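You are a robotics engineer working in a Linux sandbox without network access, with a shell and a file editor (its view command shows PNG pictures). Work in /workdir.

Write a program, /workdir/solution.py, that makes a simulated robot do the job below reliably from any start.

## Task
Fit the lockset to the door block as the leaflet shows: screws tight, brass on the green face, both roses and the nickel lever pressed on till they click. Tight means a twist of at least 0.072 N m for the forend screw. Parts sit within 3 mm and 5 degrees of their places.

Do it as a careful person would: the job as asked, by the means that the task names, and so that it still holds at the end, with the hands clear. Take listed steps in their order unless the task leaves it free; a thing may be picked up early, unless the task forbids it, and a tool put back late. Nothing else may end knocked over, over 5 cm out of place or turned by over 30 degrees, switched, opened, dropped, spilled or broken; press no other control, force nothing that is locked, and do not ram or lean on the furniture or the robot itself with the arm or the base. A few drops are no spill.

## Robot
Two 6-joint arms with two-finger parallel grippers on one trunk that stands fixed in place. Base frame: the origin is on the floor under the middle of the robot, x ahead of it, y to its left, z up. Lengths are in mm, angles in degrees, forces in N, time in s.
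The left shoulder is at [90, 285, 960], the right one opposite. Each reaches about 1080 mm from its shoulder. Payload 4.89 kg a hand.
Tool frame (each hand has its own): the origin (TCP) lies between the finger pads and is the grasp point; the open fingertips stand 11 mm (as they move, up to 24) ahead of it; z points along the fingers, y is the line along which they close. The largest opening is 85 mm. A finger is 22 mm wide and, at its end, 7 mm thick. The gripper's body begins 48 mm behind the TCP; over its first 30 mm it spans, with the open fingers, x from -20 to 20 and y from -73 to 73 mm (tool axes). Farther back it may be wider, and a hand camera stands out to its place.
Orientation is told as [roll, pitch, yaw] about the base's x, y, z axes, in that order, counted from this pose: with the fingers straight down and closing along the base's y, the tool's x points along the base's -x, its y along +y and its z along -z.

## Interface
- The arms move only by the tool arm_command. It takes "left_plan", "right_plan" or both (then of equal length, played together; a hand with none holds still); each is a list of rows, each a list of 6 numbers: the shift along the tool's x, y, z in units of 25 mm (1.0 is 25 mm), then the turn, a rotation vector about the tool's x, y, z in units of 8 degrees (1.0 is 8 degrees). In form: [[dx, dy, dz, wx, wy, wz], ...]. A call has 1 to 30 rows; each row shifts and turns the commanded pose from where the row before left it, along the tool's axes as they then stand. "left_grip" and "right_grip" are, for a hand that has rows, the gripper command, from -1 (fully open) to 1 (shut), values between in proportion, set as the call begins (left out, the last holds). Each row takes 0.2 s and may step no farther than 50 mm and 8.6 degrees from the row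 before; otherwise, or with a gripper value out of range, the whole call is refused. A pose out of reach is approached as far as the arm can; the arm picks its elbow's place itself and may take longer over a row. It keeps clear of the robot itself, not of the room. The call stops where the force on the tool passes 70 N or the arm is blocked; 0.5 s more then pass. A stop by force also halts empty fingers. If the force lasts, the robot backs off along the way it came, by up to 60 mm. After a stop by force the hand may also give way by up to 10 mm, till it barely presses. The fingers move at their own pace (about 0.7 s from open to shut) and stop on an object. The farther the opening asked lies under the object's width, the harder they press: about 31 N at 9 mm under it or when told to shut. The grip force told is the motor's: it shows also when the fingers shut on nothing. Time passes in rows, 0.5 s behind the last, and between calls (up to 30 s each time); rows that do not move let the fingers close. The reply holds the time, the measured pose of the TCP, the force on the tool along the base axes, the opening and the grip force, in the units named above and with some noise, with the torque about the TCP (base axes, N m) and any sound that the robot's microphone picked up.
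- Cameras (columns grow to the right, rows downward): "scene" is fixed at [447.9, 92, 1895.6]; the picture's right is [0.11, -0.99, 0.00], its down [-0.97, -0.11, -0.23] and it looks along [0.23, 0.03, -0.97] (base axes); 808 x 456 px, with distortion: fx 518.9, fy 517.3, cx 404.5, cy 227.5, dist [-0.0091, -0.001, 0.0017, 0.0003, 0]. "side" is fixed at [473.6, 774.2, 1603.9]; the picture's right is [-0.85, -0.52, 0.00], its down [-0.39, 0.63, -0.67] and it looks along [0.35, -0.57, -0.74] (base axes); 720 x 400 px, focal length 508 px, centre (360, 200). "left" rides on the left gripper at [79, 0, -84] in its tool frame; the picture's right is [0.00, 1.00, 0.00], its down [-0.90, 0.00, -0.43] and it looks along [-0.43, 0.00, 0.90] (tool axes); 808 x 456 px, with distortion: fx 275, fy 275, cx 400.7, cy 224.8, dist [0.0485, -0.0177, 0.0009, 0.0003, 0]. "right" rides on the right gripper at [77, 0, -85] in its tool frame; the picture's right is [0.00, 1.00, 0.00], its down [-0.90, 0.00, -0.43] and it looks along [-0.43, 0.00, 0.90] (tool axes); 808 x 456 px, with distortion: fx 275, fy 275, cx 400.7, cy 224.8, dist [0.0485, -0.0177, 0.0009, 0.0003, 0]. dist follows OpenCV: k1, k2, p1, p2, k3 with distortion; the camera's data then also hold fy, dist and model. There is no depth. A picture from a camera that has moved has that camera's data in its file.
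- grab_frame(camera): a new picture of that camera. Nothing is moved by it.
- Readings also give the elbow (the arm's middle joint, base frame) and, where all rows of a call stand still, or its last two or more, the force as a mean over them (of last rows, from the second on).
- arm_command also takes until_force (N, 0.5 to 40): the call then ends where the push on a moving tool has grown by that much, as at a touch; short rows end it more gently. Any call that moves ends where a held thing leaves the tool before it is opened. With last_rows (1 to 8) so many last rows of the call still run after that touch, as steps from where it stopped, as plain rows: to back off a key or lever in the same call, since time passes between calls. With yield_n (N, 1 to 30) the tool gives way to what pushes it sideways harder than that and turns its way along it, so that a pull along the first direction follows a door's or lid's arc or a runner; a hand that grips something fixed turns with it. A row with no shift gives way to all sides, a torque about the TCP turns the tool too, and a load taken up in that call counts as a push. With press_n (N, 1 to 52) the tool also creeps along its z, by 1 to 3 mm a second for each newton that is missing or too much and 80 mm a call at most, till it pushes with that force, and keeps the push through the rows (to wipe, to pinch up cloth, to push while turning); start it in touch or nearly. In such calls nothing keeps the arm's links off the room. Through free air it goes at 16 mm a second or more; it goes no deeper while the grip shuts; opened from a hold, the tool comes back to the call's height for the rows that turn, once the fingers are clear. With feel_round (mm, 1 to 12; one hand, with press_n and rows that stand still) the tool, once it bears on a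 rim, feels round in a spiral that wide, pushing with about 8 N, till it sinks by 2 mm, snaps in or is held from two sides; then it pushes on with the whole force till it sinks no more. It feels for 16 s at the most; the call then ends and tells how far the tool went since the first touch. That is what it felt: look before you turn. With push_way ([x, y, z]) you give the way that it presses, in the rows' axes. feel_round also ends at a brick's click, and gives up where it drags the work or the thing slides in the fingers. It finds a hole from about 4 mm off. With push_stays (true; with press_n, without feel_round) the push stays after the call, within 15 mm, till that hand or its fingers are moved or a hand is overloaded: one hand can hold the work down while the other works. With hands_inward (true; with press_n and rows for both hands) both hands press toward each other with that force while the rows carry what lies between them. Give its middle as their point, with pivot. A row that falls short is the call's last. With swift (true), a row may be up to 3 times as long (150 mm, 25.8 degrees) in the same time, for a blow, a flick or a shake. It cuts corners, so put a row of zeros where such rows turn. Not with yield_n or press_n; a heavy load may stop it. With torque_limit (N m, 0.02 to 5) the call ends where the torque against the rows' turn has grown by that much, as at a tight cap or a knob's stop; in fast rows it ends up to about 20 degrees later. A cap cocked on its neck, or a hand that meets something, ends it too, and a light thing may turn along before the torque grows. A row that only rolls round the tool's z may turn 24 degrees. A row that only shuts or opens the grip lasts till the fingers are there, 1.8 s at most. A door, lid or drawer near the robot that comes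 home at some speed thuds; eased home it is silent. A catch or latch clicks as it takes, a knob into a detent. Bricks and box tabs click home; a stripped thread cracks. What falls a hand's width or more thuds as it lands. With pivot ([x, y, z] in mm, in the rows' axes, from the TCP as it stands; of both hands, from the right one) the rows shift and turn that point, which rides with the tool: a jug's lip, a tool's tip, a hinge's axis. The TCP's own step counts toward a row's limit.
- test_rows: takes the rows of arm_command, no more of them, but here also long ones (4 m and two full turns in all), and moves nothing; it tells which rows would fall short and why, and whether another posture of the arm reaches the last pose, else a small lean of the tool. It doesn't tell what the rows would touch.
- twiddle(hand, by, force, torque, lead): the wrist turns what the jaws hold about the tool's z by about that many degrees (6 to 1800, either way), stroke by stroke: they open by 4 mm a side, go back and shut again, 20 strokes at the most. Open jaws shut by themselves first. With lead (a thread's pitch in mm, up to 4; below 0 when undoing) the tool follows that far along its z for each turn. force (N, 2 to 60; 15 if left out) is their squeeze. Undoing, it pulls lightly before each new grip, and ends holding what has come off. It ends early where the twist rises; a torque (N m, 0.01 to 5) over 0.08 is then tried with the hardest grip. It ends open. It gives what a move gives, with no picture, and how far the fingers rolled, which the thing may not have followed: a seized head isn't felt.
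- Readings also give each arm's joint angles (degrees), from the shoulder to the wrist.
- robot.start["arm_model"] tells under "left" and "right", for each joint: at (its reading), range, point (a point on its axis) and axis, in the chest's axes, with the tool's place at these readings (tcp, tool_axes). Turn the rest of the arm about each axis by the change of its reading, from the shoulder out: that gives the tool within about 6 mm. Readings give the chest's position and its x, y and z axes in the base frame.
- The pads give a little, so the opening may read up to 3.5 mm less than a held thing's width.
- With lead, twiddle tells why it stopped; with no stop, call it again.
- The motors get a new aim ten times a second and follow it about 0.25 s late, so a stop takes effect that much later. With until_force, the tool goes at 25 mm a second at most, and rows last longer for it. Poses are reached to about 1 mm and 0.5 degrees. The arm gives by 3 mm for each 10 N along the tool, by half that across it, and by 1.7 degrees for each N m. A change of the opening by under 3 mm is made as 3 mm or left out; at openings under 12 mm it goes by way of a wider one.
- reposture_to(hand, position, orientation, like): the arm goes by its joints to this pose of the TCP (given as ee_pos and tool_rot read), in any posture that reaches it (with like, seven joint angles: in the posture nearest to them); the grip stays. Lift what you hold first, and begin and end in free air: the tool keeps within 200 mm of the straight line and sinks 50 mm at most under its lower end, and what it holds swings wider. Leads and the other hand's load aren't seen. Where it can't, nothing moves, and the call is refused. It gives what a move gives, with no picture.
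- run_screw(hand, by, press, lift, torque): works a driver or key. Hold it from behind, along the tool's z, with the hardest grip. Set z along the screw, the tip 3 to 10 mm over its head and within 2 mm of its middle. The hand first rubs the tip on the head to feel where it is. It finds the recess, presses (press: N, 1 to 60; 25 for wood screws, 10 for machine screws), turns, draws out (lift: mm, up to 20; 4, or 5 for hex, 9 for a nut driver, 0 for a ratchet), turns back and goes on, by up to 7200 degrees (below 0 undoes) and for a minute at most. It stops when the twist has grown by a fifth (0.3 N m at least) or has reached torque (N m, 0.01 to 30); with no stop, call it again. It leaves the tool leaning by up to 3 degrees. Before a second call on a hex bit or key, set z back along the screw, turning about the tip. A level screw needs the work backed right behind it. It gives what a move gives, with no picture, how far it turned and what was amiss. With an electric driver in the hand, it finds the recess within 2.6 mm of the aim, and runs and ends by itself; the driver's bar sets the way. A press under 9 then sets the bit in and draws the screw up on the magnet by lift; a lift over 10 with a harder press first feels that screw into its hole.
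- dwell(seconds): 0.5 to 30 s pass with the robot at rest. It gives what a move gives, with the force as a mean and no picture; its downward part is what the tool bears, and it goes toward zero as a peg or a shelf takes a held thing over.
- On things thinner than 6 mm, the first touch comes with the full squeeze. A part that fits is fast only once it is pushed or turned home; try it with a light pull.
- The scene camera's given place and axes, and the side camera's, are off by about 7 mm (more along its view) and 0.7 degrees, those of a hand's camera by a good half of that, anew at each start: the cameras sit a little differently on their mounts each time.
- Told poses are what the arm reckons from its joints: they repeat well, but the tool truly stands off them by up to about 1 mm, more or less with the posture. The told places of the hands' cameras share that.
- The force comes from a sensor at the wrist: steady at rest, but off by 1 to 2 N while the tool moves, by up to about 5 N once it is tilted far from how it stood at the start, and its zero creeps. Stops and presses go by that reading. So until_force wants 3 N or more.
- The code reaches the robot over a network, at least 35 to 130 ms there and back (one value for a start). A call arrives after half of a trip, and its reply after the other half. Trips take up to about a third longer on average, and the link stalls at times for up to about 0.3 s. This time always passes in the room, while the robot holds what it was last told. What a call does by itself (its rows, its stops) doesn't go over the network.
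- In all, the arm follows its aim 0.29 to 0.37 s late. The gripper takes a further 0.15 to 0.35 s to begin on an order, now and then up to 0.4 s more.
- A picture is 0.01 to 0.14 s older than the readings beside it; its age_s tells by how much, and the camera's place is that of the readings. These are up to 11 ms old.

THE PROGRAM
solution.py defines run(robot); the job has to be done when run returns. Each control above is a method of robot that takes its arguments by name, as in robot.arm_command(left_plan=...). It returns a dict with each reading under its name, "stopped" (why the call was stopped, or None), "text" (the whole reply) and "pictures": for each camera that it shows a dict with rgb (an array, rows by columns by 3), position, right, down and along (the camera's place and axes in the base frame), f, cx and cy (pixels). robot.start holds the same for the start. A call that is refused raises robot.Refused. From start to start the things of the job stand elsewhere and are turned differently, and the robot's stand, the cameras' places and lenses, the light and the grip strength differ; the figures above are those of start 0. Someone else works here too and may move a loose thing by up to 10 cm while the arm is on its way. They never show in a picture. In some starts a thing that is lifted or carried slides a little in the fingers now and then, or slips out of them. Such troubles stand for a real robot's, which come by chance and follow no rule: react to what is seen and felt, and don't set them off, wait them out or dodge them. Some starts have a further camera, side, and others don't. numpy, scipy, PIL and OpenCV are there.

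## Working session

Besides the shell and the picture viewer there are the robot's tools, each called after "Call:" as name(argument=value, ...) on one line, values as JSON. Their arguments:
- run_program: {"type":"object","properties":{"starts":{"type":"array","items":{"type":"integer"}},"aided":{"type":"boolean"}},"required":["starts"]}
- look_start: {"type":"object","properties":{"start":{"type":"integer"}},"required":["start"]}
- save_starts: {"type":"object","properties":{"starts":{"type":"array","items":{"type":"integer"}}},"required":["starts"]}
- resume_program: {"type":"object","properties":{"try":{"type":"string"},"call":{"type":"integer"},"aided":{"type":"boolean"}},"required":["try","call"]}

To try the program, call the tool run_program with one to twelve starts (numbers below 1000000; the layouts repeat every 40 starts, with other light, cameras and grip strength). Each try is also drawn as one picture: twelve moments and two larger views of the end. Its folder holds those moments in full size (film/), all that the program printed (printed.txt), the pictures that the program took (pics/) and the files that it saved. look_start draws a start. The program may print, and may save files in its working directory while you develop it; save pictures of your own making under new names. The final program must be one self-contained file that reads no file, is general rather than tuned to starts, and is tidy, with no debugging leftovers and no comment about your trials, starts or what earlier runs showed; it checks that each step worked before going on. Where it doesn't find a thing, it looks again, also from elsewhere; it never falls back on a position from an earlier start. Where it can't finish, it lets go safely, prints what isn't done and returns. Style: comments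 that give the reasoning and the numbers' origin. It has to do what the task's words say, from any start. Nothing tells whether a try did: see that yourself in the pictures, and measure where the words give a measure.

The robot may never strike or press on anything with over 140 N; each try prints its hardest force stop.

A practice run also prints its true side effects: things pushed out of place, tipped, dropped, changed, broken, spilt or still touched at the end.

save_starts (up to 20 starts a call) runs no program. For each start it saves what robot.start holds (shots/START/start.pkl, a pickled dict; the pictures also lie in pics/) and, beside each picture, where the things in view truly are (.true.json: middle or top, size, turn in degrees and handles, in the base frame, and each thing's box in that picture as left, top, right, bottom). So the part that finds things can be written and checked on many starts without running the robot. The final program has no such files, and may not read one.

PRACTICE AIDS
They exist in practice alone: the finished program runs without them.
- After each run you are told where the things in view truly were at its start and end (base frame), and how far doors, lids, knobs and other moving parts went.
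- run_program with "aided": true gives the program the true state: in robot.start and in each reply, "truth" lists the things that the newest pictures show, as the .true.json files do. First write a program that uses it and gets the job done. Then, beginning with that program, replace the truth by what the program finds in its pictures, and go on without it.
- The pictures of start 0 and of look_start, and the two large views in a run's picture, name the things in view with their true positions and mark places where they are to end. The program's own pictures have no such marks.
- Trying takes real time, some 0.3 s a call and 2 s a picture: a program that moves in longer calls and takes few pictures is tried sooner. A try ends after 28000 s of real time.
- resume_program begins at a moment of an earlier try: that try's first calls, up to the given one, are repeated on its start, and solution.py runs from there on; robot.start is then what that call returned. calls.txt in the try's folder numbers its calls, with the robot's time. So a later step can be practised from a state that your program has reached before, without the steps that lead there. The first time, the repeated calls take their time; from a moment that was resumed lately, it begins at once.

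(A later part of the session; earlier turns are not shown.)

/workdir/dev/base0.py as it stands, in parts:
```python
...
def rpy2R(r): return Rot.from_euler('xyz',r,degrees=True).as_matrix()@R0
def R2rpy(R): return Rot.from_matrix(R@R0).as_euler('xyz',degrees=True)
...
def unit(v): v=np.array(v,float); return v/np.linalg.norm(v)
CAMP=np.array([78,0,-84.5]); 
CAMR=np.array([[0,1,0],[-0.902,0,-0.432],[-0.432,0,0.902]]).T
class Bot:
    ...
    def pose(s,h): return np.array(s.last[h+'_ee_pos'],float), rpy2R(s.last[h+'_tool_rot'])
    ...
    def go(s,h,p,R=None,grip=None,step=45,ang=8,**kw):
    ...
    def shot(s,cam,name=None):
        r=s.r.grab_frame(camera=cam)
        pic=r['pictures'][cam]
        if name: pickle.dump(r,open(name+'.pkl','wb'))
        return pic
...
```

Call:
run_program(starts=[0], aided=true)

```text
start 0: the program ran to its end; ended at 10 s after 11 calls; force stops 0; side effects: none; picture: runs/004_start0/film.png
truly, at the start (base frame, mm): mortise lock middle [842.0, 338.0, 780.0], turned -79.0 degrees; brass lever middle [664.0, 379.0, 729.0], turned 12.0 degrees; thumbturn cylinder middle [620.0, 72.0, 757.0], turned 157.0 degrees; forend screw middle [749.0, -122.0, 723.0], turned -146.0 degrees; forend screw middle [746.0, 236.0, 723.0], turned 109.0 degrees; brass rose middle [661.0, 219.0, 725.0], turned -175.0 degrees; nickel rose middle [882.0, 12.0, 725.0], turned 80.0 degrees; nickel lever middle [690.0, -228.0, 729.0], turned -52.0 degrees; drilled block middle [680.0, -50.0, 729.0], turned -90.0 degrees; electric cross screwdriver middle [918.0, -172.0, 879.0], turned -69.0 degrees
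truly, at the end (base frame, mm): mortise lock middle [842.0, 338.0, 780.0], turned -79.0 degrees; brass lever middle [664.0, 379.0, 729.0], turned 12.0 degrees; thumbturn cylinder middle [620.0, 72.0, 757.0], turned 157.0 degrees; forend screw middle [749.0, -122.0, 723.0], turned -146.0 degrees; forend screw middle [746.0, 236.0, 723.0], turned 109.0 degrees; brass rose middle [661.0, 219.0, 725.0], turned -175.0 degrees; nickel rose middle [882.0, 12.0, 725.0], turned 80.0 degrees; nickel lever middle [690.0, -228.0, 729.0], turned -52.0 degrees; leaflet middle [1122.0, 318.0, 853.0], turned -87.0 degrees; slotted block middle [842.0, 338.0, 742.0], turned -79.0 degrees; drilled block middle [680.0, -50.0, 729.0], turned -90.0 degrees; electric cross screwdriver middle [918.0, -172.0, 879.0], turned -69.0 degrees
['Refused', 'start']
go left [978.6 311.7 990.9] err [-0.1  0.9  0.5] [ 0.1 -0.  -0.1] F [0.2, 0.1, -0.4] open 85.3 J [-0.8, 51.0, 0.0, 48.9, 127.5, 93.3, 0.9] None t 3.9
time: 3.9
left_ee_pos: [978.5, 312.6, 991.4]
left_tool_rot: [2.8, -27.6, 1.8]
left_contact_force: [0.2, 0.1, -0.4]
left_ft_torque: [-0.01, -0.01, -0.02]
left_opening: 85.3
left_grip_force: 0.0
left_joint angles: [-0.8, 51.0, 0.0, 48.9, 127.5, 93.3, 0.9]
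left_elbow: [391.1, 417.9, 1226.9]
right_ee_pos: [538.9, -152.7, 1083.0]
right_tool_rot: [0.0, -0.1, 0.0]
right_contact_force: [-0.3, 0.2, -0.3]
right_ft_torque: [-0.04, -0.04, 0.0]
right_opening: 85.3
right_grip_force: 0.1
right_joint angles: [15.0, 5.9, 0.0, 92.6, 98.6, 90.0, 15.0]
right_elbow: [100.0, -402.1, 1383.0]
left joints allow a turn about the tool's z of: [170.0, -170.0]
chest position: [0.0, -0.0, 960.0]
chest axes: [[1.0, 0.0, 0.0], [0.0, 1.0, -0.0001], [0.0, 0.0001, 1.0]]
dict_keys(['stopped', 'text', 'time', 'left_ee_pos', 'left_tool_rot', 'left_contact_force', 'left_ft_torque', 'left_opening', 'left_grip_force', 'left_joint angles', 'left_elbow', 'right_ee_pos', 'right_tool_rot', 'right_contact_force', 'right_ft_torque', 'right_opening', 'right_grip_force', 'right_joint angles', 'right_elbow', "left joints allow a turn about the tool's z of", 'chest position', 'chest axes', 'truth', 'pictures'])
go left [1112.4  435.8  963. ] err [-46.4 -42.    7.4] [ 0.1 -0.  -0.1] F [0.0, 0.1, -0.2] open 85.3 J [-5.9, 75.5, 0.0, 4.0, 107.2, 90.9, -3.7] None t 6.4
go left [1127.4  215.8  963. ] err [-60.4 169.1   7. ] [ 0.1 -0.3 -0.1] F [0.6, 0.1, 0.2] open 85.3 J [-5.4, 76.9, 0.0, 1.2, 106.1, 91.1, -3.2] None t 7.5
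go left [1076.6  215.8  866.3] err [-10.  152.5  93. ] [ 0.  -7.9 -0.1] F [0.1, 0.5, -0.8] open 85.3 J [-4.3, 77.6, 0.0, 1.2, 106.3, 91.6, -2.2] None t 8.6
go left [1061.6  435.8  866.3] err [ -1.7 -16.7  22.9] [-0.1 -2.2 -0.1] F [0.8, 0.1, -0.3] open 85.3 J [-7.4, 80.7, 0.0, 2.3, 104.8, 90.8, -5.2] None t 10.1
```

```bash
cd /workdir; ls -R runs/004_start0; cat runs/004_start0/calls.txt
```

```text
runs/004_start0:
calls.txt
film
film.png
pics
printed.txt
solution.py

runs/004_start0/film:
00_0s.png
01_0s.png
02_6s.png
03_6s.png
04_6s.png
05_6s.png
06_10s.png
07_10s.png
08_10s.png
09_10s.png
10_10s.png
11_10s.png

runs/004_start0/pics:
000_left.json
000_left.png
000_right.json
000_right.png
000_scene.json
000_scene.png
000_side.json
000_side.png
002_left.json
002_left.png
005_left.json
005_left.png
007_left.json
007_left.png
009_left.json
009_left.png
011_left.json
011_left.png
012_scene.json
012_scene.png
1 3.9 s arm_command
2 4.1 s grab_frame
3 6.4 s arm_command
4 6.5 s grab_frame
5 7.5 s arm_command
6 7.6 s grab_frame
7 8.6 s arm_command
8 8.8 s grab_frame
9 10.1 s arm_command
10 10.2 s grab_frame
11 10.3 s grab_frame
```

View /workdir/runs/004_start0/film.png

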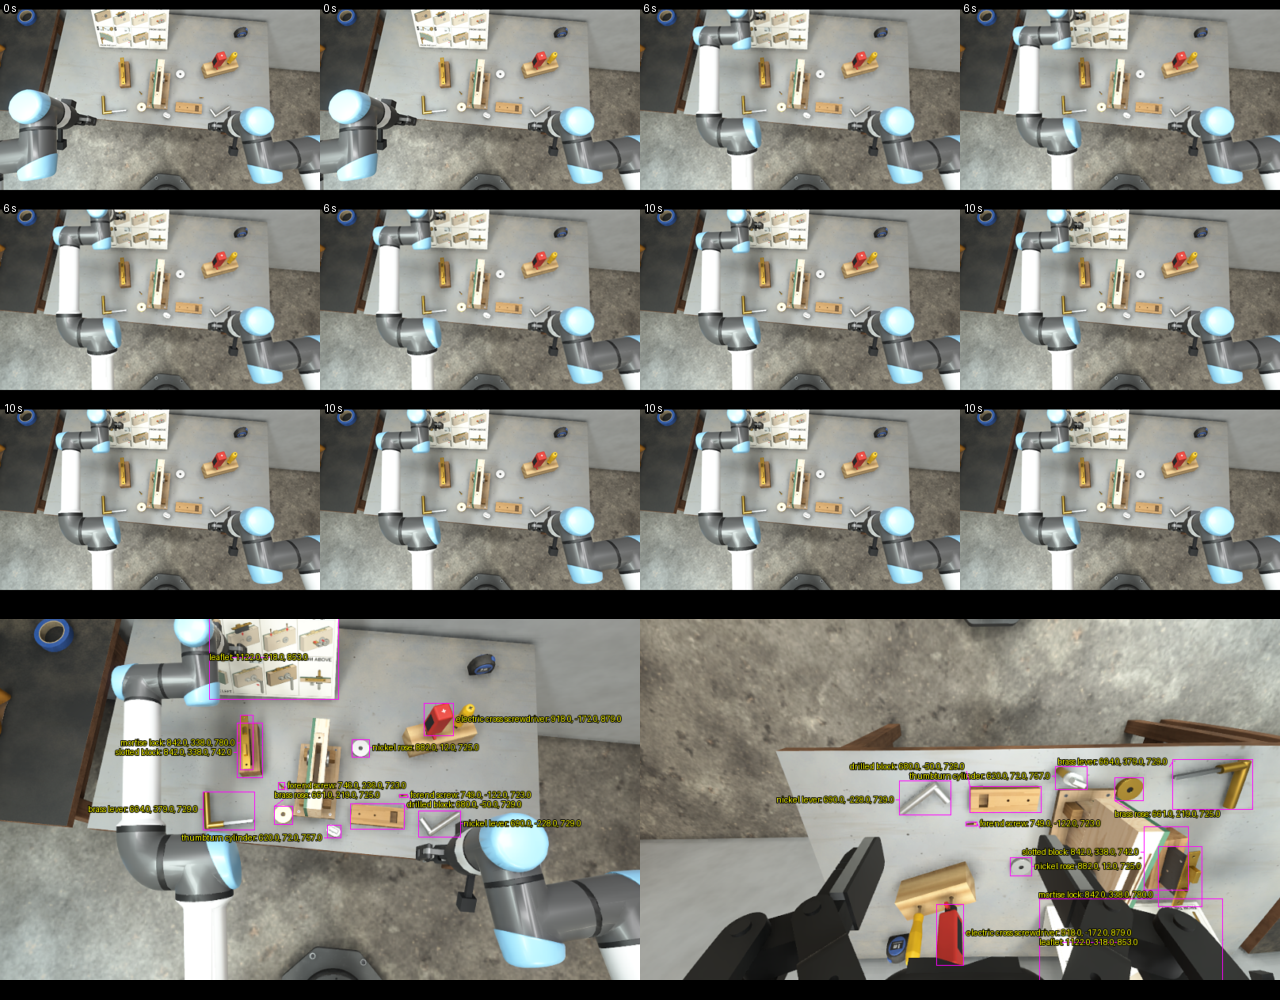

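```bash
cd /workdir; python3 -c "
import cv2,numpy as np
ims=[cv2.rotate(cv2.imread(f'runs/004_start0/pics/{n}_left.png'),cv2.ROTATE_180) for n in ('002','005','007','011')]
ims=[cv2.resize(i[:,100:700],None,fx=1.6,fy=1.6,interpolation=cv2.INTER_CUBIC) for i in ims]
cv2.imwrite('tmp/a.png',np.vstack([np.hstack(ims[:2]),np.hstack(ims[2:])]))
"
```

```text
(no output)
```

View /workdir/tmp/a.png

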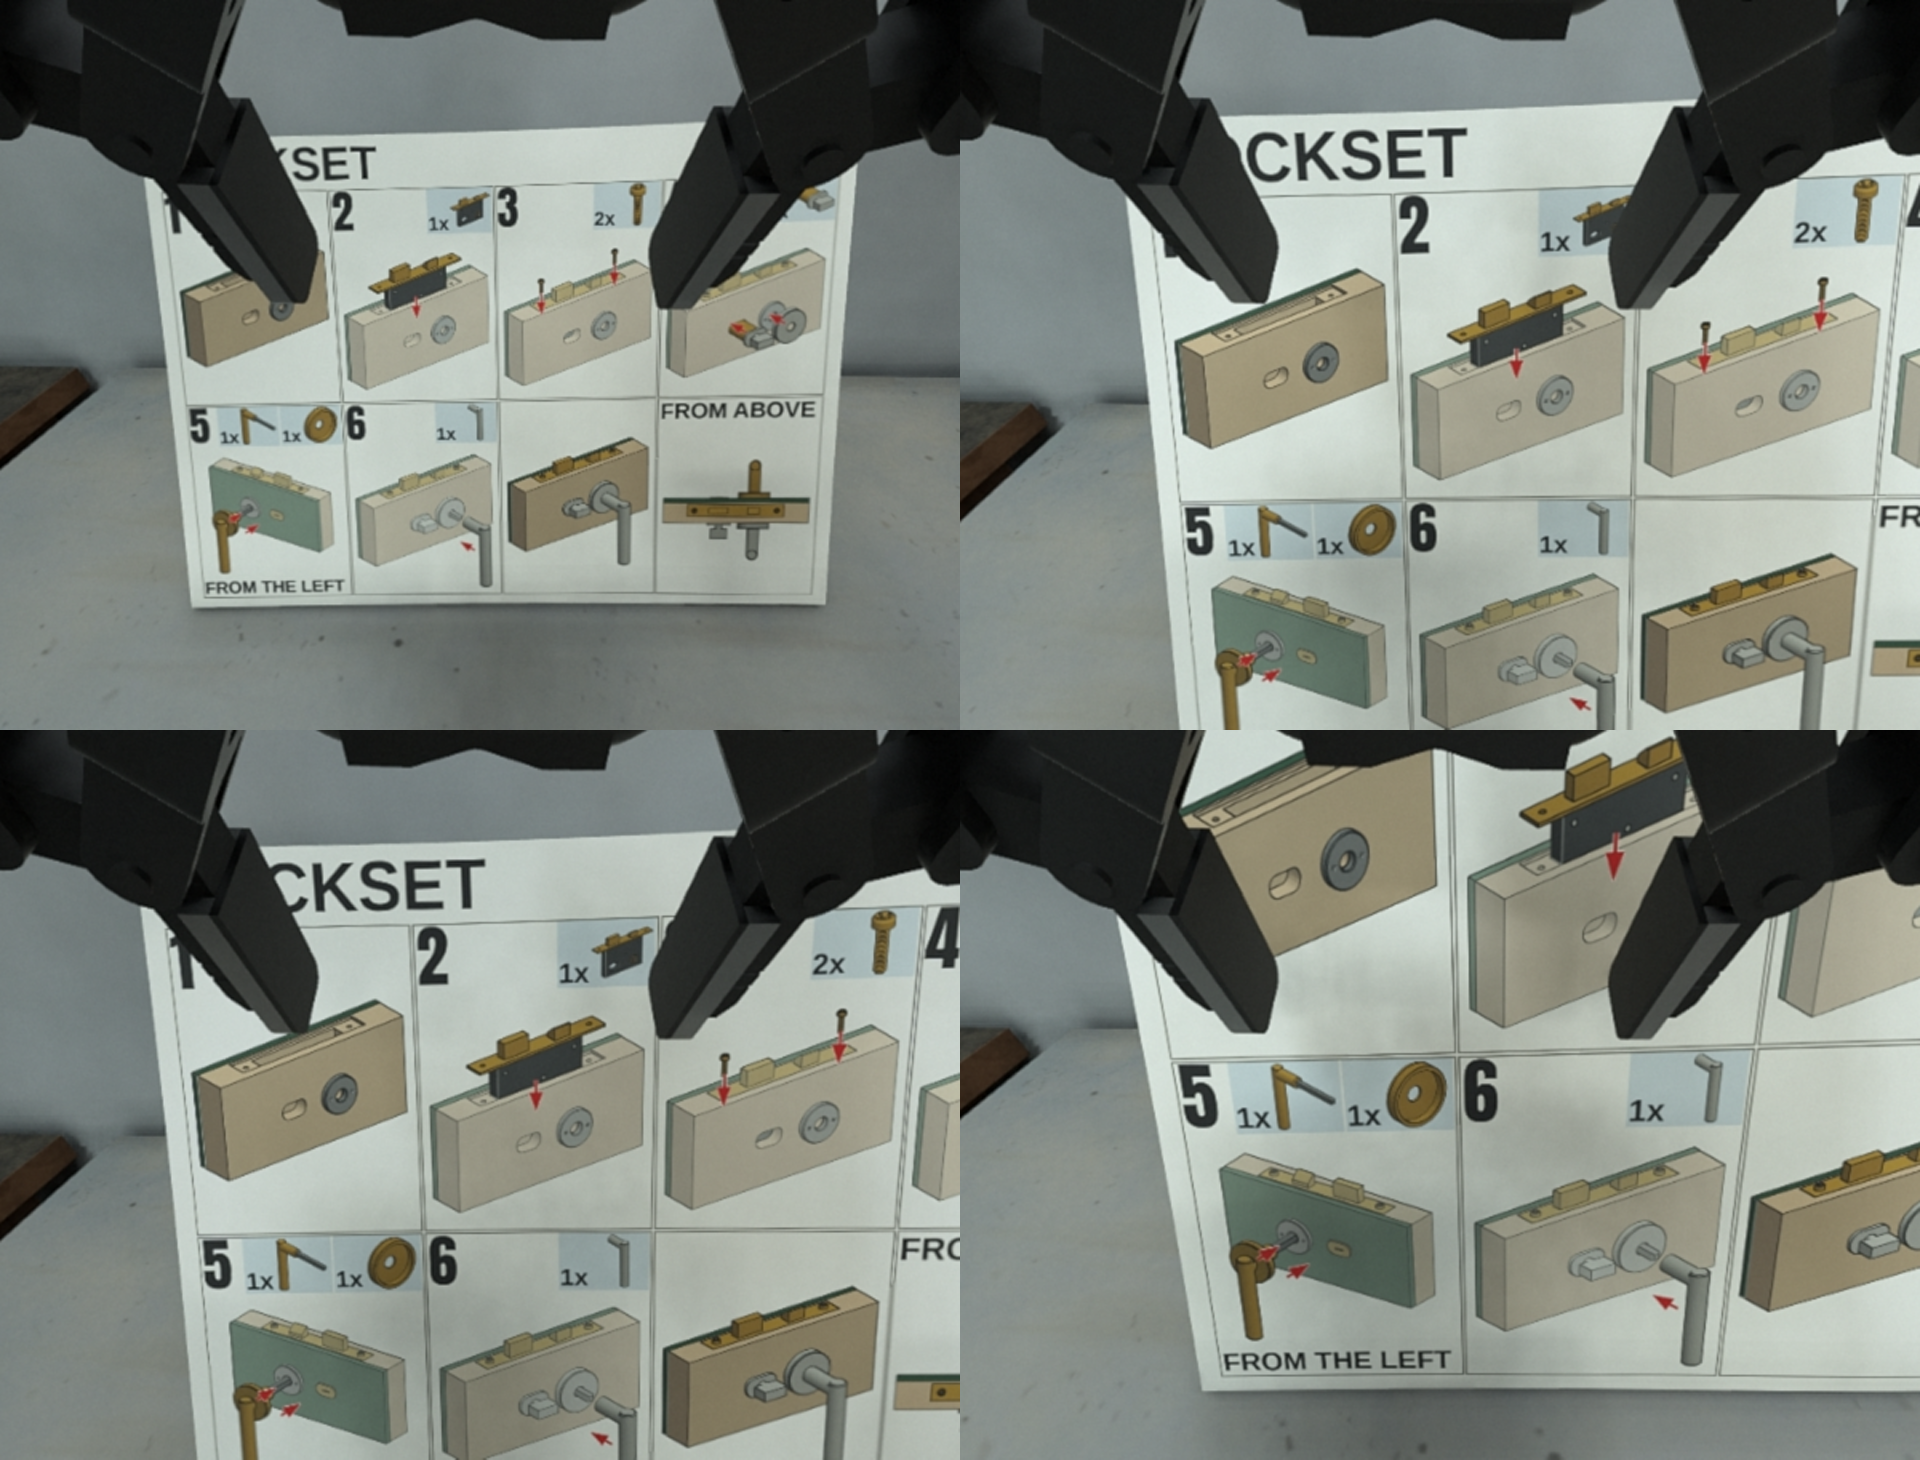

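```bash
cd /workdir; cat > tmp/kin0.py <<'E'
import pickle,numpy as np
from scipy.spatial.transform import Rotation as Rot
np.set_printoptions(precision=3,suppress=True,linewidth=150)
def zero(m):
    P=np.array(m['point'],float);A=np.array(m['axis'],float);q=np.array(m['at']);T=np.array(m['tcp'],float);R=np.array(m['tool_axes']).T
    for j in range(7):
        if np.linalg.norm(A[j])<.5: continue
        Q=Rot.from_rotvec(-A[j]/np.linalg.norm(A[j])*np.radians(q[j])).as_matrix()
        for k in range(j+1,7):
            P[k]=P[j]+Q@(P[k]-P[j]);A[k]=Q@A[k]
        T=P[j]+Q@(T-P[j]);R=Q@R
    return P,A,T,R
for i in (0,15,34):
    s=pickle.load(open(f'shots/{i}/start.pkl','rb'))
    print(s['chest position'],s['chest axes'])
    for h in ('left','right'):
        P,A,T,R=zero(s['arm_model'][h]);print(i,h,s[h+'_joint angles'],s[h+'_ee_pos'],s[h+'_tool_rot'])
        if i<20: print(np.hstack([P,A]));print(T);print(R)
import collections
print(np.array([pickle.load(open(f'shots/{i}/start.pkl','rb'))['left_ee_pos']+pickle.load(open(f'shots/{i}/start.pkl','rb'))['right_ee_pos'] for i in range(40)]).T.round())
E
python3 tmp/kin0.py
```

```text
[0.0, -0.0, 960.0] [[1.0, 0.0, 0.0], [0.0, 1.0, 0.0], [0.0, 0.0, 1.0]]
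0 left [-12.6, -8.0, 0.0, 93.4, 85.4, 90.0, -12.6] [509.9, 382.9, 1170.2] [0.0, 0.0, 0.0]
[[ 60.    420.      0.      0.      0.     -1.   ]
 [ 60.039 281.978   0.     -0.      1.      0.   ]
 [ 60.039 281.978   0.      0.      0.      0.   ]
 [ 59.984 412.987 424.983  -0.      1.      0.   ]
 [ 59.927 413.035 817.051   0.     -1.     -0.   ]
 [ 59.954 285.979 817.051   1.      0.     -0.   ]
 [159.909 185.948 817.075  -0.      1.     -0.   ]]
[159.894  43.948 817.008]
[[-1. -0.  0.]
 [-0. -0. -1.]
 [ 0. -1.  0.]]
0 right [15.0, 5.9, 0.0, 92.6, 98.6, 90.0, 15.0] [539.0, -152.7, 1082.9] [0.0, -0.1, 0.0]
[[  60.    -420.       0.       0.       0.       1.   ]
 [  59.969 -281.976    0.       0.       1.       0.   ]
 [  59.969 -281.976    0.       0.       0.       0.   ]
 [  59.948 -413.031  425.035    0.       1.      -0.   ]
 [  59.998 -413.001  817.099   -0.      -1.      -0.   ]
 [  60.021 -285.967  817.099   -1.       0.      -0.   ]
 [ 160.001 -186.041  817.036    0.       1.       0.   ]]
[159.992 -43.941 817.052]
[[-1. -0.  0.]
 [ 0. -0.  1.]
 [-0.  1.  0.]]
[-0.1, -0.0, 959.9] [[1.0, 0.0, 0.0], [0.0, 1.0, 0.0], [0.0, 0.0, 1.0]]
15 left [-29.0, -2.3, 0.0, 86.4, 84.1, 90.1, -29.0] [538.4, 532.3, 1182.9] [0.0, 0.1, 0.0]
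[[ 60.    420.      0.      0.      0.     -1.   ]
 [ 59.971 282.      0.     -0.      1.      0.   ]
 [ 59.971 282.      0.      0.      0.      0.   ]
 [ 60.03  412.936 425.037  -0.      1.      0.   ]
 [ 60.061 413.007 817.075   0.     -1.      0.   ]
 [ 59.966 286.02  817.075   1.      0.      0.   ]
 [160.034 185.985 817.095  -0.      1.      0.   ]]
[160.001  43.985 817.107]
[[-1. -0.  0.]
 [-0.  0. -1.]
 [ 0. -1. -0.]]
15 right [28.4, 6.9, 0.0, 88.6, 95.5, 90.0, 28.4] [472.4, -44.9, 1102.8] [0.0, 0.0, 0.0]
[[  60.    -420.       0.       0.       0.       1.   ]
 [  59.939 -282.01     0.      -0.       1.       0.   ]
 [  59.939 -282.01     0.       0.       0.       0.   ]
 [  59.98  -413.008  425.055   -0.       1.       0.   ]
 [  59.981 -412.976  817.017    0.      -1.       0.   ]
 [  59.976 -286.039  817.017   -1.      -0.       0.   ]
 [ 159.945 -186.048  817.049   -0.       1.      -0.   ]]
[160.013 -43.948 817.047]
[[-1.  0. -0.]
 [-0.  0.  1.]
 [ 0.  1. -0.]]
[0.2, -0.1, 960.0] [[1.0, 0.0, 0.0], [0.0, 1.0, 0.0], [0.0, 0.0, 1.0]]
34 left [-5.0, 3.7, 0.0, 85.5, 89.2, 90.0, -5.0] [589.0, 331.5, 1147.9] [0.0, 0.0, 0.0]
34 right [5.4, -4.1, 0.0, 87.9, 83.8, 90.0, 5.3] [504.7, -243.7, 1183.7] [0.0, 0.1, 0.1]
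[[ 510.  520.  478.  523.  520.  647.  536.  612.  602.  500.  529.  552.  464.  516.  493.  538.  539.  514.  542.  568.  572.  498.  509.  518.
   506.  499.  528.  575.  596.  445.  562.  503.  579.  457.  589.  569.  517.  635.  621.  602.]
 [ 383.  209.  292.  203.  210.  236.  165.  291.  278.  252.  184.  244.   99.  219.  267.  532.  154.  224.  460.  308.  248.  258.  235.  215.
   241.  255.  186.  283.  526.  341.  410.  247.  559.  128.  332.  331.  217.  428.  324.  219.]
 [1170. 1152. 1160. 1143. 1138. 1095. 1091. 1101. 1147. 1184. 1182. 1143. 1183. 1167. 1170. 1183. 1162. 1153. 1099. 1173. 1118. 1100. 1169. 1151.
  1097. 1180. 1140. 1085. 1132. 1159. 1086. 1182. 1139. 1182. 1148. 1108. 1175. 1124. 1100. 1103.]
 [ 539.  642.  461.  515.  533.  524.  537.  517.  628.  541.  591.  622.  626.  489.  592.  472.  516.  530.  550.  527.  671.  519.  583.  524.
   529.  532.  525.  570.  470.  551.  540.  608.  474.  531.  505.  536.  545.  535.  540.  492.]
 [-153. -301. -112. -220. -174. -198. -260. -216. -342. -246. -294. -199. -432. -274. -222.  -45. -219. -183. -107. -191. -307. -213. -228. -200.
  -185. -179. -299. -179.  -65. -102. -149. -258.  -21. -331. -244. -162. -131. -167. -152. -344.]
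 [1083. 1083. 1178. 1152. 1183. 1130. 1179. 1151. 1088. 1108. 1178. 1096. 1085. 1157. 1102. 1103. 1114. 1153. 1129. 1135. 1086. 1183. 1129. 1171.
  1124. 1172. 1167. 1120. 1158. 1083. 1171. 1083. 1143. 1084. 1184. 1157. 1112. 1119. 1177. 1097.]]
```

```bash
cd /workdir; cat > dev/kin.py <<'E'
LIM=np.array([[-170,170],[-95,112],[2,164],[-66,273],[-170,170],[-175,175]],float)
MIR=np.diag([1.,-1,1])
def Rx(a): c,s=math.cos(a),math.sin(a); return np.array([[1,0,0],[0,c,-s],[0,s,c]])
def Ry(a): c,s=math.cos(a),math.sin(a); return np.array([[c,0,s],[0,1,0],[-s,0,c]])
def Rz(a): c,s=math.cos(a),math.sin(a); return np.array([[c,-s,0],[s,c,0],[0,0,1]])
RT0=np.array([[-1.,0,0],[0,0,1],[0,1,0]])
BASE=np.array([60.,-420,960])
def fk(h,q):
    q=np.radians(q); A=Rz(q[0]); pts=[BASE+A@[0,138,0]]
    B=A@Ry(q[1]); e=BASE+B@[0,0,425]; pts+= [e+A@[0,138,0],e+A@[0,7,0]]
    B=B@Ry(q[2]); w=e+B@[0,0,392]; pts+=[w+A@[0,7,0],w+A@[0,134,0]]
    B=B@Ry(-q[3]); c=pts[-1]+B@[100,0,0]; pts.append(c)
    B=B@Rx(-q[4]); t=c+B@[0,242,0]; pts.append(t)
    R=B@Ry(q[5])@RT0; pts=np.array(pts)
    if h=='left': pts=pts@MIR; R=MIR@R@MIR
    return pts,R
def ik(h,p,R,flip=1):
    p=np.array(p,float)
    if h=='left': p=MIR@p; R=MIR@R@MIR
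    c=p-242*R[:,2]-BASE; r=math.hypot(c[0],c[1])
    if r<140: return None
    q1=math.atan2(c[1],c[0])-math.asin(134/r)
    M=Rz(-q1)@R@RT0.T   # = Ry(t) Rx(-q5) Ry(q6)
    q5=flip*math.acos(np.clip(M[1,1],-1,1)); s=math.sin(-q5)
    if abs(s)<1e-4: return None
    t=math.atan2(M[0,1]/s,M[2,1]/s); q6=math.atan2(M[1,0]/s,-M[1,2]/s)
    w=Rz(-q1)@c-Ry(t)@[100,0,0]; d2=w[0]**2+w[2]**2
    k=(d2-425**2-392**2)/(2*425*392)
    if abs(k)>1: return None
    q3=math.acos(k); q2=math.atan2(w[0],w[2])-math.atan2(392*math.sin(q3),425+392*k)
    q4=math.degrees(q2+q3-t); q4=(q4+76)%360-76
    return np.array([math.degrees(q1),math.degrees(q2),math.degrees(q3),q4,math.degrees(q5),math.degrees(q6)])
def margin(q): return -99 if q is None else float(np.min(np.minimum(q-LIM[:,0],LIM[:,1]-q)))
E
cat dev/base0.py dev/kin.py > tmp/lib0.py; cd tmp; python3 -c "
from lib0 import *
np.set_printoptions(precision=1,suppress=True)
for h,p,r,q in [('left',[978.5, 312.6, 991.4],[2.8, -27.6, 1.8],[-0.8, 51.0, 48.9, 127.5, 93.3, 0.9]),('right',[538.9, -152.7, 1083.0],[0,-0.1,0],[15.0, 5.9, 92.6, 98.6, 90.0, 15.0])]:
    print(ik(h,p,rpy2R(r)),q,fk(h,q)[0][-1],R2rpy(fk(h,q)[1]),ik(h,p,rpy2R(r),-1))
"

```

```text
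[ -0.8  51.   49.  127.5  93.3   0.9] [-0.8, 51.0, 48.9, 127.5, 93.3, 0.9] [978.6 312.7 992.3] [  2.8 -27.6   1.8] None
[15.   5.9 92.6 98.6 90.  15. ] [15.0, 5.9, 92.6, 98.6, 90.0, 15.0] [ 539.  -152.9 1083. ] [ 0.  -0.1 -0. ] [  15.    34.3   53.6  268.   -90.  -165. ]
```

```bash
cd /workdir; cat > dev/base1.py <<'E'
def lookpose(target,dist,along,right):
    along=unit(along); right=np.array(right,float); right=unit(right-along*(right@along)); down=np.cross(along,right)
    R=np.array([right,down,along]).T@CAMR.T
    return np.array(target,float)-along*dist-R@CAMP,R
SEQ1=[
 ('left','door_top1',[740,130,880],170,[0.2,0,-1],[0,1,0]),
 ('left','door_top2',[840,137,880],170,[0.3,0,-1],[0,1,0]),
 ('left','door_top3',[790,133,880],190,[0,-0.1,-1],[1,0,0]),
 ('left','door_green1',[790,155,830],220,[0,-1,-0.6],[1,0,0]),
 ('left','lock_top',[842,338,820],190,[0,-0.1,-1],[1,0.2,0]),
 ('left','lock_side',[842,338,790],200,[0.2,-1,-0.7],[1,0.2,0]),
 ('left','blever',[664,379,730],190,[0.1,0,-1],[0,1,0]),
 ('left','brose',[661,229,730],190,[0.3,-0.2,-1],[0,1,0]),
 ('left','up',[600,380,730],450,[0.43,0,-0.9],[0,1,0]),
 ('right','door_wood1',[790,110,830],230,[0.2,1,-0.6],[-1,0,0]),
 ('right','cyl1',[620,72,770],170,[0.2,1,-0.7],[-1,0,0]),
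 ('right','cyl2',[620,72,790],160,[0.3,0,-1],[0,1,0]),
 ('right','block',[680,-50,738],160,[0.2,0,-1],[0,1,0]),
 ('right','screw',[749,-122,723],140,[0.3,0,-1],[0,1,0]),
 ('right','nlever',[690,-228,730],160,[0.2,0,-1],[0,1,0]),
 ('right','driver1',[918,-172,840],260,[1,0.2,-0.5],[0,1,0]),
 ('right','driver2',[918,-172,946],200,[0.6,0,-1],[0,1,0]),
]
E
cat dev/base0.py dev/kin.py dev/base1.py > tmp/lib0.py; cd tmp; python3 -c "
from lib0 import *
np.set_printoptions(precision=0,suppress=True)
for h,n,t,d,a,r in SEQ1:
    p,R=lookpose(t,d,a,r);q=ik(h,p,R);print(n,p,R2rpy(R),q,margin(q))
"

```

```text
door_top1 [761. 130. 946.] [ 0. 14.  0.] [11. 48. 48. 82. 87. 11.] 45.674237118377974
door_top2 [855. 137. 947.] [0. 9. 0.] [10. 64. 18. 73. 88. 10.] 15.727157470115387
door_top3 [790. 107. 963.] [ -0.  20. -90.] [ 19.  51.  43.  87. 109. -70.] 41.26358985948568
door_green1 [790. 232. 916.] [  0. -33. -90.] [ -6.  39.  77. 111.  57. -97.] 73.36324795353619
lock_top [849. 313. 903.] [ -1.  20. -79.] [  4.  52.  49.  95. 109. -74.] 47.28740003974593
lock_side [831. 392. 869.] [  0. -30. -79.] [-17.  44.  74. 114.  60. -97.] 68.21152076721376
blever [690. 379. 813.] [ 0. 20.  0.] [ -8.  40.  82. 103.  93.  -7.] 71.66523783370228
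brose [671. 244. 815.] [-10.   8.  -5.] [  0.  35.  93. 119.  80.  -5.] 70.64478885572437
up [ 484.  380. 1051.] [0. 0. 0.] [-13. -11. 113. 102.  90. -13.] 50.97131382188448
door_wood1 [770.  26. 920.] [ -6. -34.  85.] [ 15.  43.  75. 137.  61. -64.] 69.02788979512437
cyl1 [610.  43. 832.] [ -6. -30.  85.] [ 21.  37. 102. 159.  67. -58.] 61.86551939703459
cyl2 [638.  72. 848.] [0. 9. 0.] [ 29.  48.  64. 104.  86.  29.] 62.344041624563715
block [703. -50. 794.] [ 0. 14.  0.] [ 18.  52.  64. 102.  86.  18.] 60.30900945467606
screw [ 773. -122.  762.] [0. 9. 0.] [ 12.  56.  62. 109.  88.  12.] 56.32886095634356
nlever [ 713. -228.  786.] [ 0. 14.  0.] [  5.  45.  78. 109.  89.   4.] 66.83900035961082
driver1 [ 801. -198.  936.] [  6. -38.   6.] [  5.  33.  97. 168.  84.  -1.] 66.6169800703227
driver2 [ 901. -172. 1041.] [ 0. -5.  0.] [ 8. 59. 18. 82. 91.  8.] 15.50103279584999
```

```bash
cd /workdir; cat > dev/e1.py <<'E'
def run(robot):
    b=Bot(robot)
    for h,n,t,d,a,r in SEQ1:
        p,R=lookpose(t,d,a,r)
        p0,Ra=b.pose(h)
        if np.linalg.norm((p-p0)[:2])>60:
            z=max(1000,p[2],p0[2])
            if p0[2]<z-5: b.go(h,[p0[0],p0[1],z])
            b.go(h,[p[0],p[1],z],R)
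        b.go(h,p,R)
        b.shot(h,n)
E
cat dev/base0.py dev/kin.py dev/base1.py dev/e1.py > solution.py
```

```text
(no output)
```

Call:
run_program(starts=[0], aided=true)

```text
start 0: the program ran to its end; ended at 82 s after 64 calls; force stops 0; side effects: none; picture: runs/005_start0/film.png
truly, at the start (base frame, mm): mortise lock middle [842.0, 338.0, 780.0], turned -79.0 degrees; brass lever middle [664.0, 379.0, 729.0], turned 12.0 degrees; thumbturn cylinder middle [620.0, 72.0, 757.0], turned 157.0 degrees; forend screw middle [749.0, -122.0, 723.0], turned -146.0 degrees; forend screw middle [746.0, 236.0, 723.0], turned 109.0 degrees; brass rose middle [661.0, 219.0, 725.0], turned -175.0 degrees; nickel rose middle [882.0, 12.0, 725.0], turned 80.0 degrees; nickel lever middle [690.0, -228.0, 729.0], turned -52.0 degrees; drilled block middle [680.0, -50.0, 729.0], turned -90.0 degrees; electric cross screwdriver middle [918.0, -172.0, 879.0], turned -69.0 degrees
truly, at the end (base frame, mm): mortise lock middle [842.0, 338.0, 780.0], turned -79.0 degrees; brass lever middle [664.0, 379.0, 729.0], turned 12.0 degrees; thumbturn cylinder middle [620.0, 72.0, 757.0], turned 157.0 degrees; forend screw middle [749.0, -122.0, 723.0], turned -146.0 degrees; forend screw middle [746.0, 236.0, 723.0], turned 109.0 degrees; brass rose middle [661.0, 219.0, 725.0], turned -175.0 degrees; nickel rose middle [882.0, 12.0, 725.0], turned 80.0 degrees; nickel lever middle [690.0, -228.0, 729.0], turned -52.0 degrees; electric cross screwdriver middle [918.0, -172.0, 879.0], turned -69.0 degrees; way bar (green end pushed in: it drives in; red: o middle [914.0, -174.0, 828.0], slid to 5.0 (shut -5.0, open 5.0); cross screwdriver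 middle [949.0, -250.0, 821.0], turned -69.0 degrees; tool block middle [934.0, -211.0, 755.0], turned -69.0 degrees; drilled block middle [680.0, -50.0, 729.0], turned -90.0 degrees; tape measure middle [1180.0, -340.0, 753.0], turned -77.0 degrees
truly, parts that move: way bar (green end pushed in: it drives in; red: o slides from -5 (shut) to 5 (open) mm: 5 at the start, 5 to 5 on the way, 5 at the end; electric cross screwdriver shaft turns from 0 (shut) to 360 (open) degrees: -0 at the start, -0 to -0 on the way, -0 at the end
6, -58.4] None t 52.8
go right [638.   72.  847.7] err [-10.4  -2.   -0.3] [ 1.2 -2.3  1.8] F [-33.7, -16.3, 3.8] open 84.5 J [29.2, 45.3, 0.0, 69.3, 109.1, 85.9, 27.1] None t 56.0
go right [ 627.6   70.  1000. ] err [16.1  5.6  0.4] [-1.3  2.2 -1.6] F [-0.3, 0.0, -0.7] open 85.3 J [28.9, 43.5, 0.0, 48.7, 84.4, 85.8, 28.4] None t 57.6
go right [ 703.4  -50.  1000. ] err [ 0.  -0.4 -0.1] [ 0.2  0.  -0.1] F [-0.3, 1.3, 0.8] open 85.3 J [17.9, 43.7, 0.0, 47.6, 77.7, 85.4, 17.5] None t 59.1
go right [703.4 -50.  793.8] err [-0.1 -0.1 -0.5] [ 0.   0.1 -0.1] F [-0.4, 0.7, 2.0] open 85.3 J [18.0, 51.8, 0.0, 64.2, 102.2, 85.5, 17.6] None t 60.8
go right [ 703.3  -50.1 1000. ] err [-0.5 -0.4  0.5] [ 0.1 -0.2 -0. ] F [-0.2, 0.2, 0.2] open 85.3 J [18.0, 43.5, 0.0, 47.8, 77.9, 85.6, 17.6] None t 62.6
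go right [ 772.8 -122.  1000. ] err [-0.2  1.1 -0.8] [-0.4  0.2  0.3] F [-0.5, 1.0, 0.6] open 85.3 J [12.3, 46.3, 0.0, 43.7, 81.0, 88.5, 11.9] None t 63.9
go right [ 772.8 -122.   761.5] err [0.5 0.2 0.7] [-0.  -0.1 -0.2] F [-0.7, 0.0, 0.8] open 85.3 J [12.1, 55.7, 0.0, 62.2, 109.3, 88.2, 12.2] None t 65.8
go right [ 773.3 -121.8 1000. ] err [ 0.  -0.3 -0.2] [-0.  -0.2  0. ] F [-0.3, 0.2, -0.6] open 85.3 J [12.1, 45.7, 0.0, 44.7, 82.0, 88.2, 12.2] None t 67.8
go right [ 713.4 -228.  1000. ] err [0.3 0.7 0.1] [-0.1  0.2  0.3] F [-0.3, 0.6, 0.6] open 85.3 J [4.7, 34.7, 0.0, 62.6, 82.8, 89.0, 4.2] None t 70.0
go right [ 713.4 -228.   785.8] err [-0.6 -0.5  0.6] [ 0.   0.  -0.2] F [-0.4, 0.7, 0.5] open 85.3 J [4.6, 45.0, 0.0, 78.1, 108.9, 88.9, 4.6] None t 72.5
go right [ 712.8 -228.5 1000. ] err [ 0.3 -0.1  0.4] [-0.  -0.1  0. ] F [-0.3, 0.8, 0.8] open 85.3 J [4.6, 34.3, 0.0, 63.2, 83.4, 88.9, 4.6] None t 74.3
go right [ 801.  -198.4 1000. ] err [ 0.2 -0.5  0.1] [-0.1  0.3 -0.1] F [-0.8, -1.8, -3.3] open 85.3 J [4.6, 27.7, 0.0, 94.3, 159.7, 83.8, -0.7] None t 76.6
go right [ 801.  -198.4  936.3] err [-0.3  0.2 -0.1] [ 0.5 -0.2 -0.1] F [-0.7, -1.3, -2.8] open 85.3 J [4.6, 32.9, 0.0, 97.6, 168.6, 83.3, -0.4] None t 77.7
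go right [ 800.7 -198.2 1040.7] err [ 0.1 -0.2 -0.2] [-0.   0.2  0. ] F [0.5, -0.9, -3.3] open 85.3 J [4.6, 25.0, 0.0, 91.9, 155.0, 83.4, -0.4] None t 79.1
go right [ 900.7 -172.  1040.7] err [-0.7  0.4  0.1] [-0.1 -0.2  0.2] F [-0.5, -0.6, -0.6] open 85.3 J [7.9, 58.3, 0.0, 18.7, 82.5, 90.8, 7.7] None t 81.1
go right [ 900.7 -172.  1040.7] err [ 1.   0.5 -0.1] [-0.1  0.2  0.1] F [-0.1, -1.0, 0.0] open 85.3 J [7.9, 59.8, 0.0, 15.6, 80.5, 90.8, 7.7] None t 82.0
```

```bash
cd /workdir; ls runs/005_start0 | tr '\n' ' '; cat > tmp/mont.py <<'E'
import sys,cv2,pickle,numpy as np
def load(f):
    if f.endswith('.pkl'):
        r=pickle.load(open(f,'rb'))
        if 'pictures' in r: r=list(r['pictures'].values())[0]
        return r['rgb'][:,:,::-1].copy()
    return cv2.imread(f)
def mont(files,crop=None,scale=1.0,cols=2,out='/workdir/tmp/a.png'):
    ims=[]
    for f in files:
        im=load(f)
        if crop: im=im[crop[1]:crop[3],crop[0]:crop[2]]
        im=cv2.resize(im,None,fx=scale,fy=scale,interpolation=cv2.INTER_CUBIC if scale>1 else cv2.INTER_AREA)
        cv2.putText(im,f.split('/')[-1][:-4],(4,16),0,0.55,(255,0,255),1)
        ims.append(im)
    H=max(i.shape[0] for i in ims);W=max(i.shape[1] for i in ims)
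    ims=[cv2.copyMakeBorder(i,0,H-i.shape[0],0,W-i.shape[1],0) for i in ims]
    while len(ims)%cols: ims.append(ims[0]*0)
    cv2.imwrite(out,np.vstack([np.hstack(ims[i:i+cols]) for i in range(0,len(ims),cols)]))
if __name__=='__main__':
    crop=None if sys.argv[1]=='-' else [int(x) for x in sys.argv[1].split(',')]
    mont(sys.argv[4:],crop,float(sys.argv[2]),int(sys.argv[3]))
E
cd runs/005_start0; python3 ../../tmp/mont.py 180,40,620,420 2 2 door_top1.pkl door_top2.pkl door_green1.pkl door_wood1.pkl
```

```text
blever.pkl block.pkl brose.pkl calls.txt cyl1.pkl cyl2.pkl door_green1.pkl door_top1.pkl door_top2.pkl door_top3.pkl door_wood1.pkl driver1.pkl driver2.pkl film film.png lock_side.pkl lock_top.pkl nlever.pkl pics printed.txt screw.pkl solution.py up.pkl 
```

View /workdir/tmp/a.png

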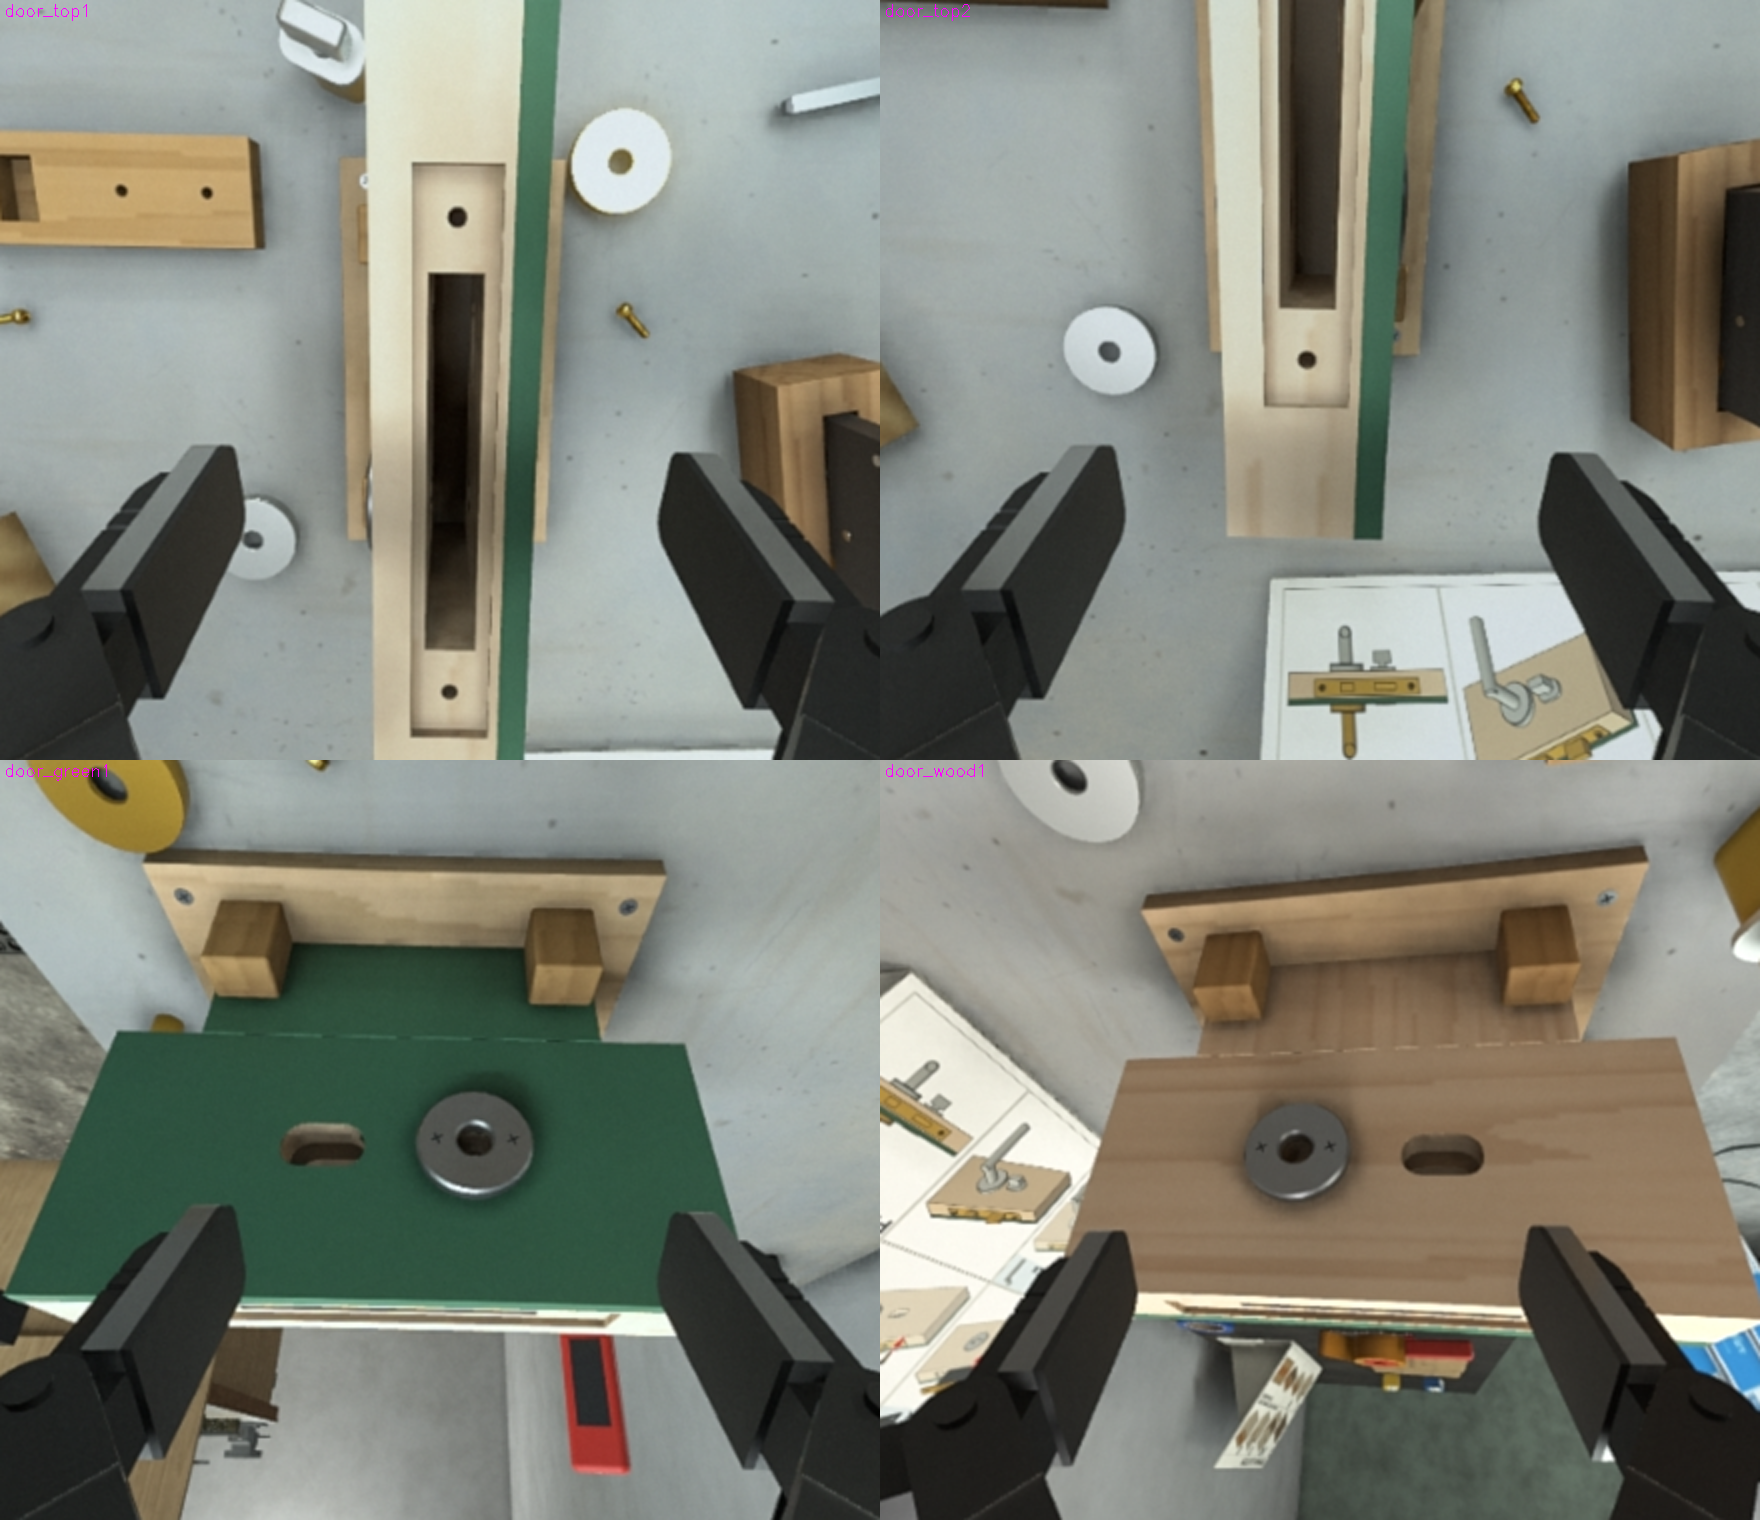

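```bash
cd /workdir/runs/005_start0; python3 ../../tmp/mont.py 230,80,570,370 1.8 3 lock_top.pkl lock_side.pkl blever.pkl cyl1.pkl cyl2.pkl block.pkl screw.pkl nlever.pkl driver1.pkl
```

```text
(no output)
```

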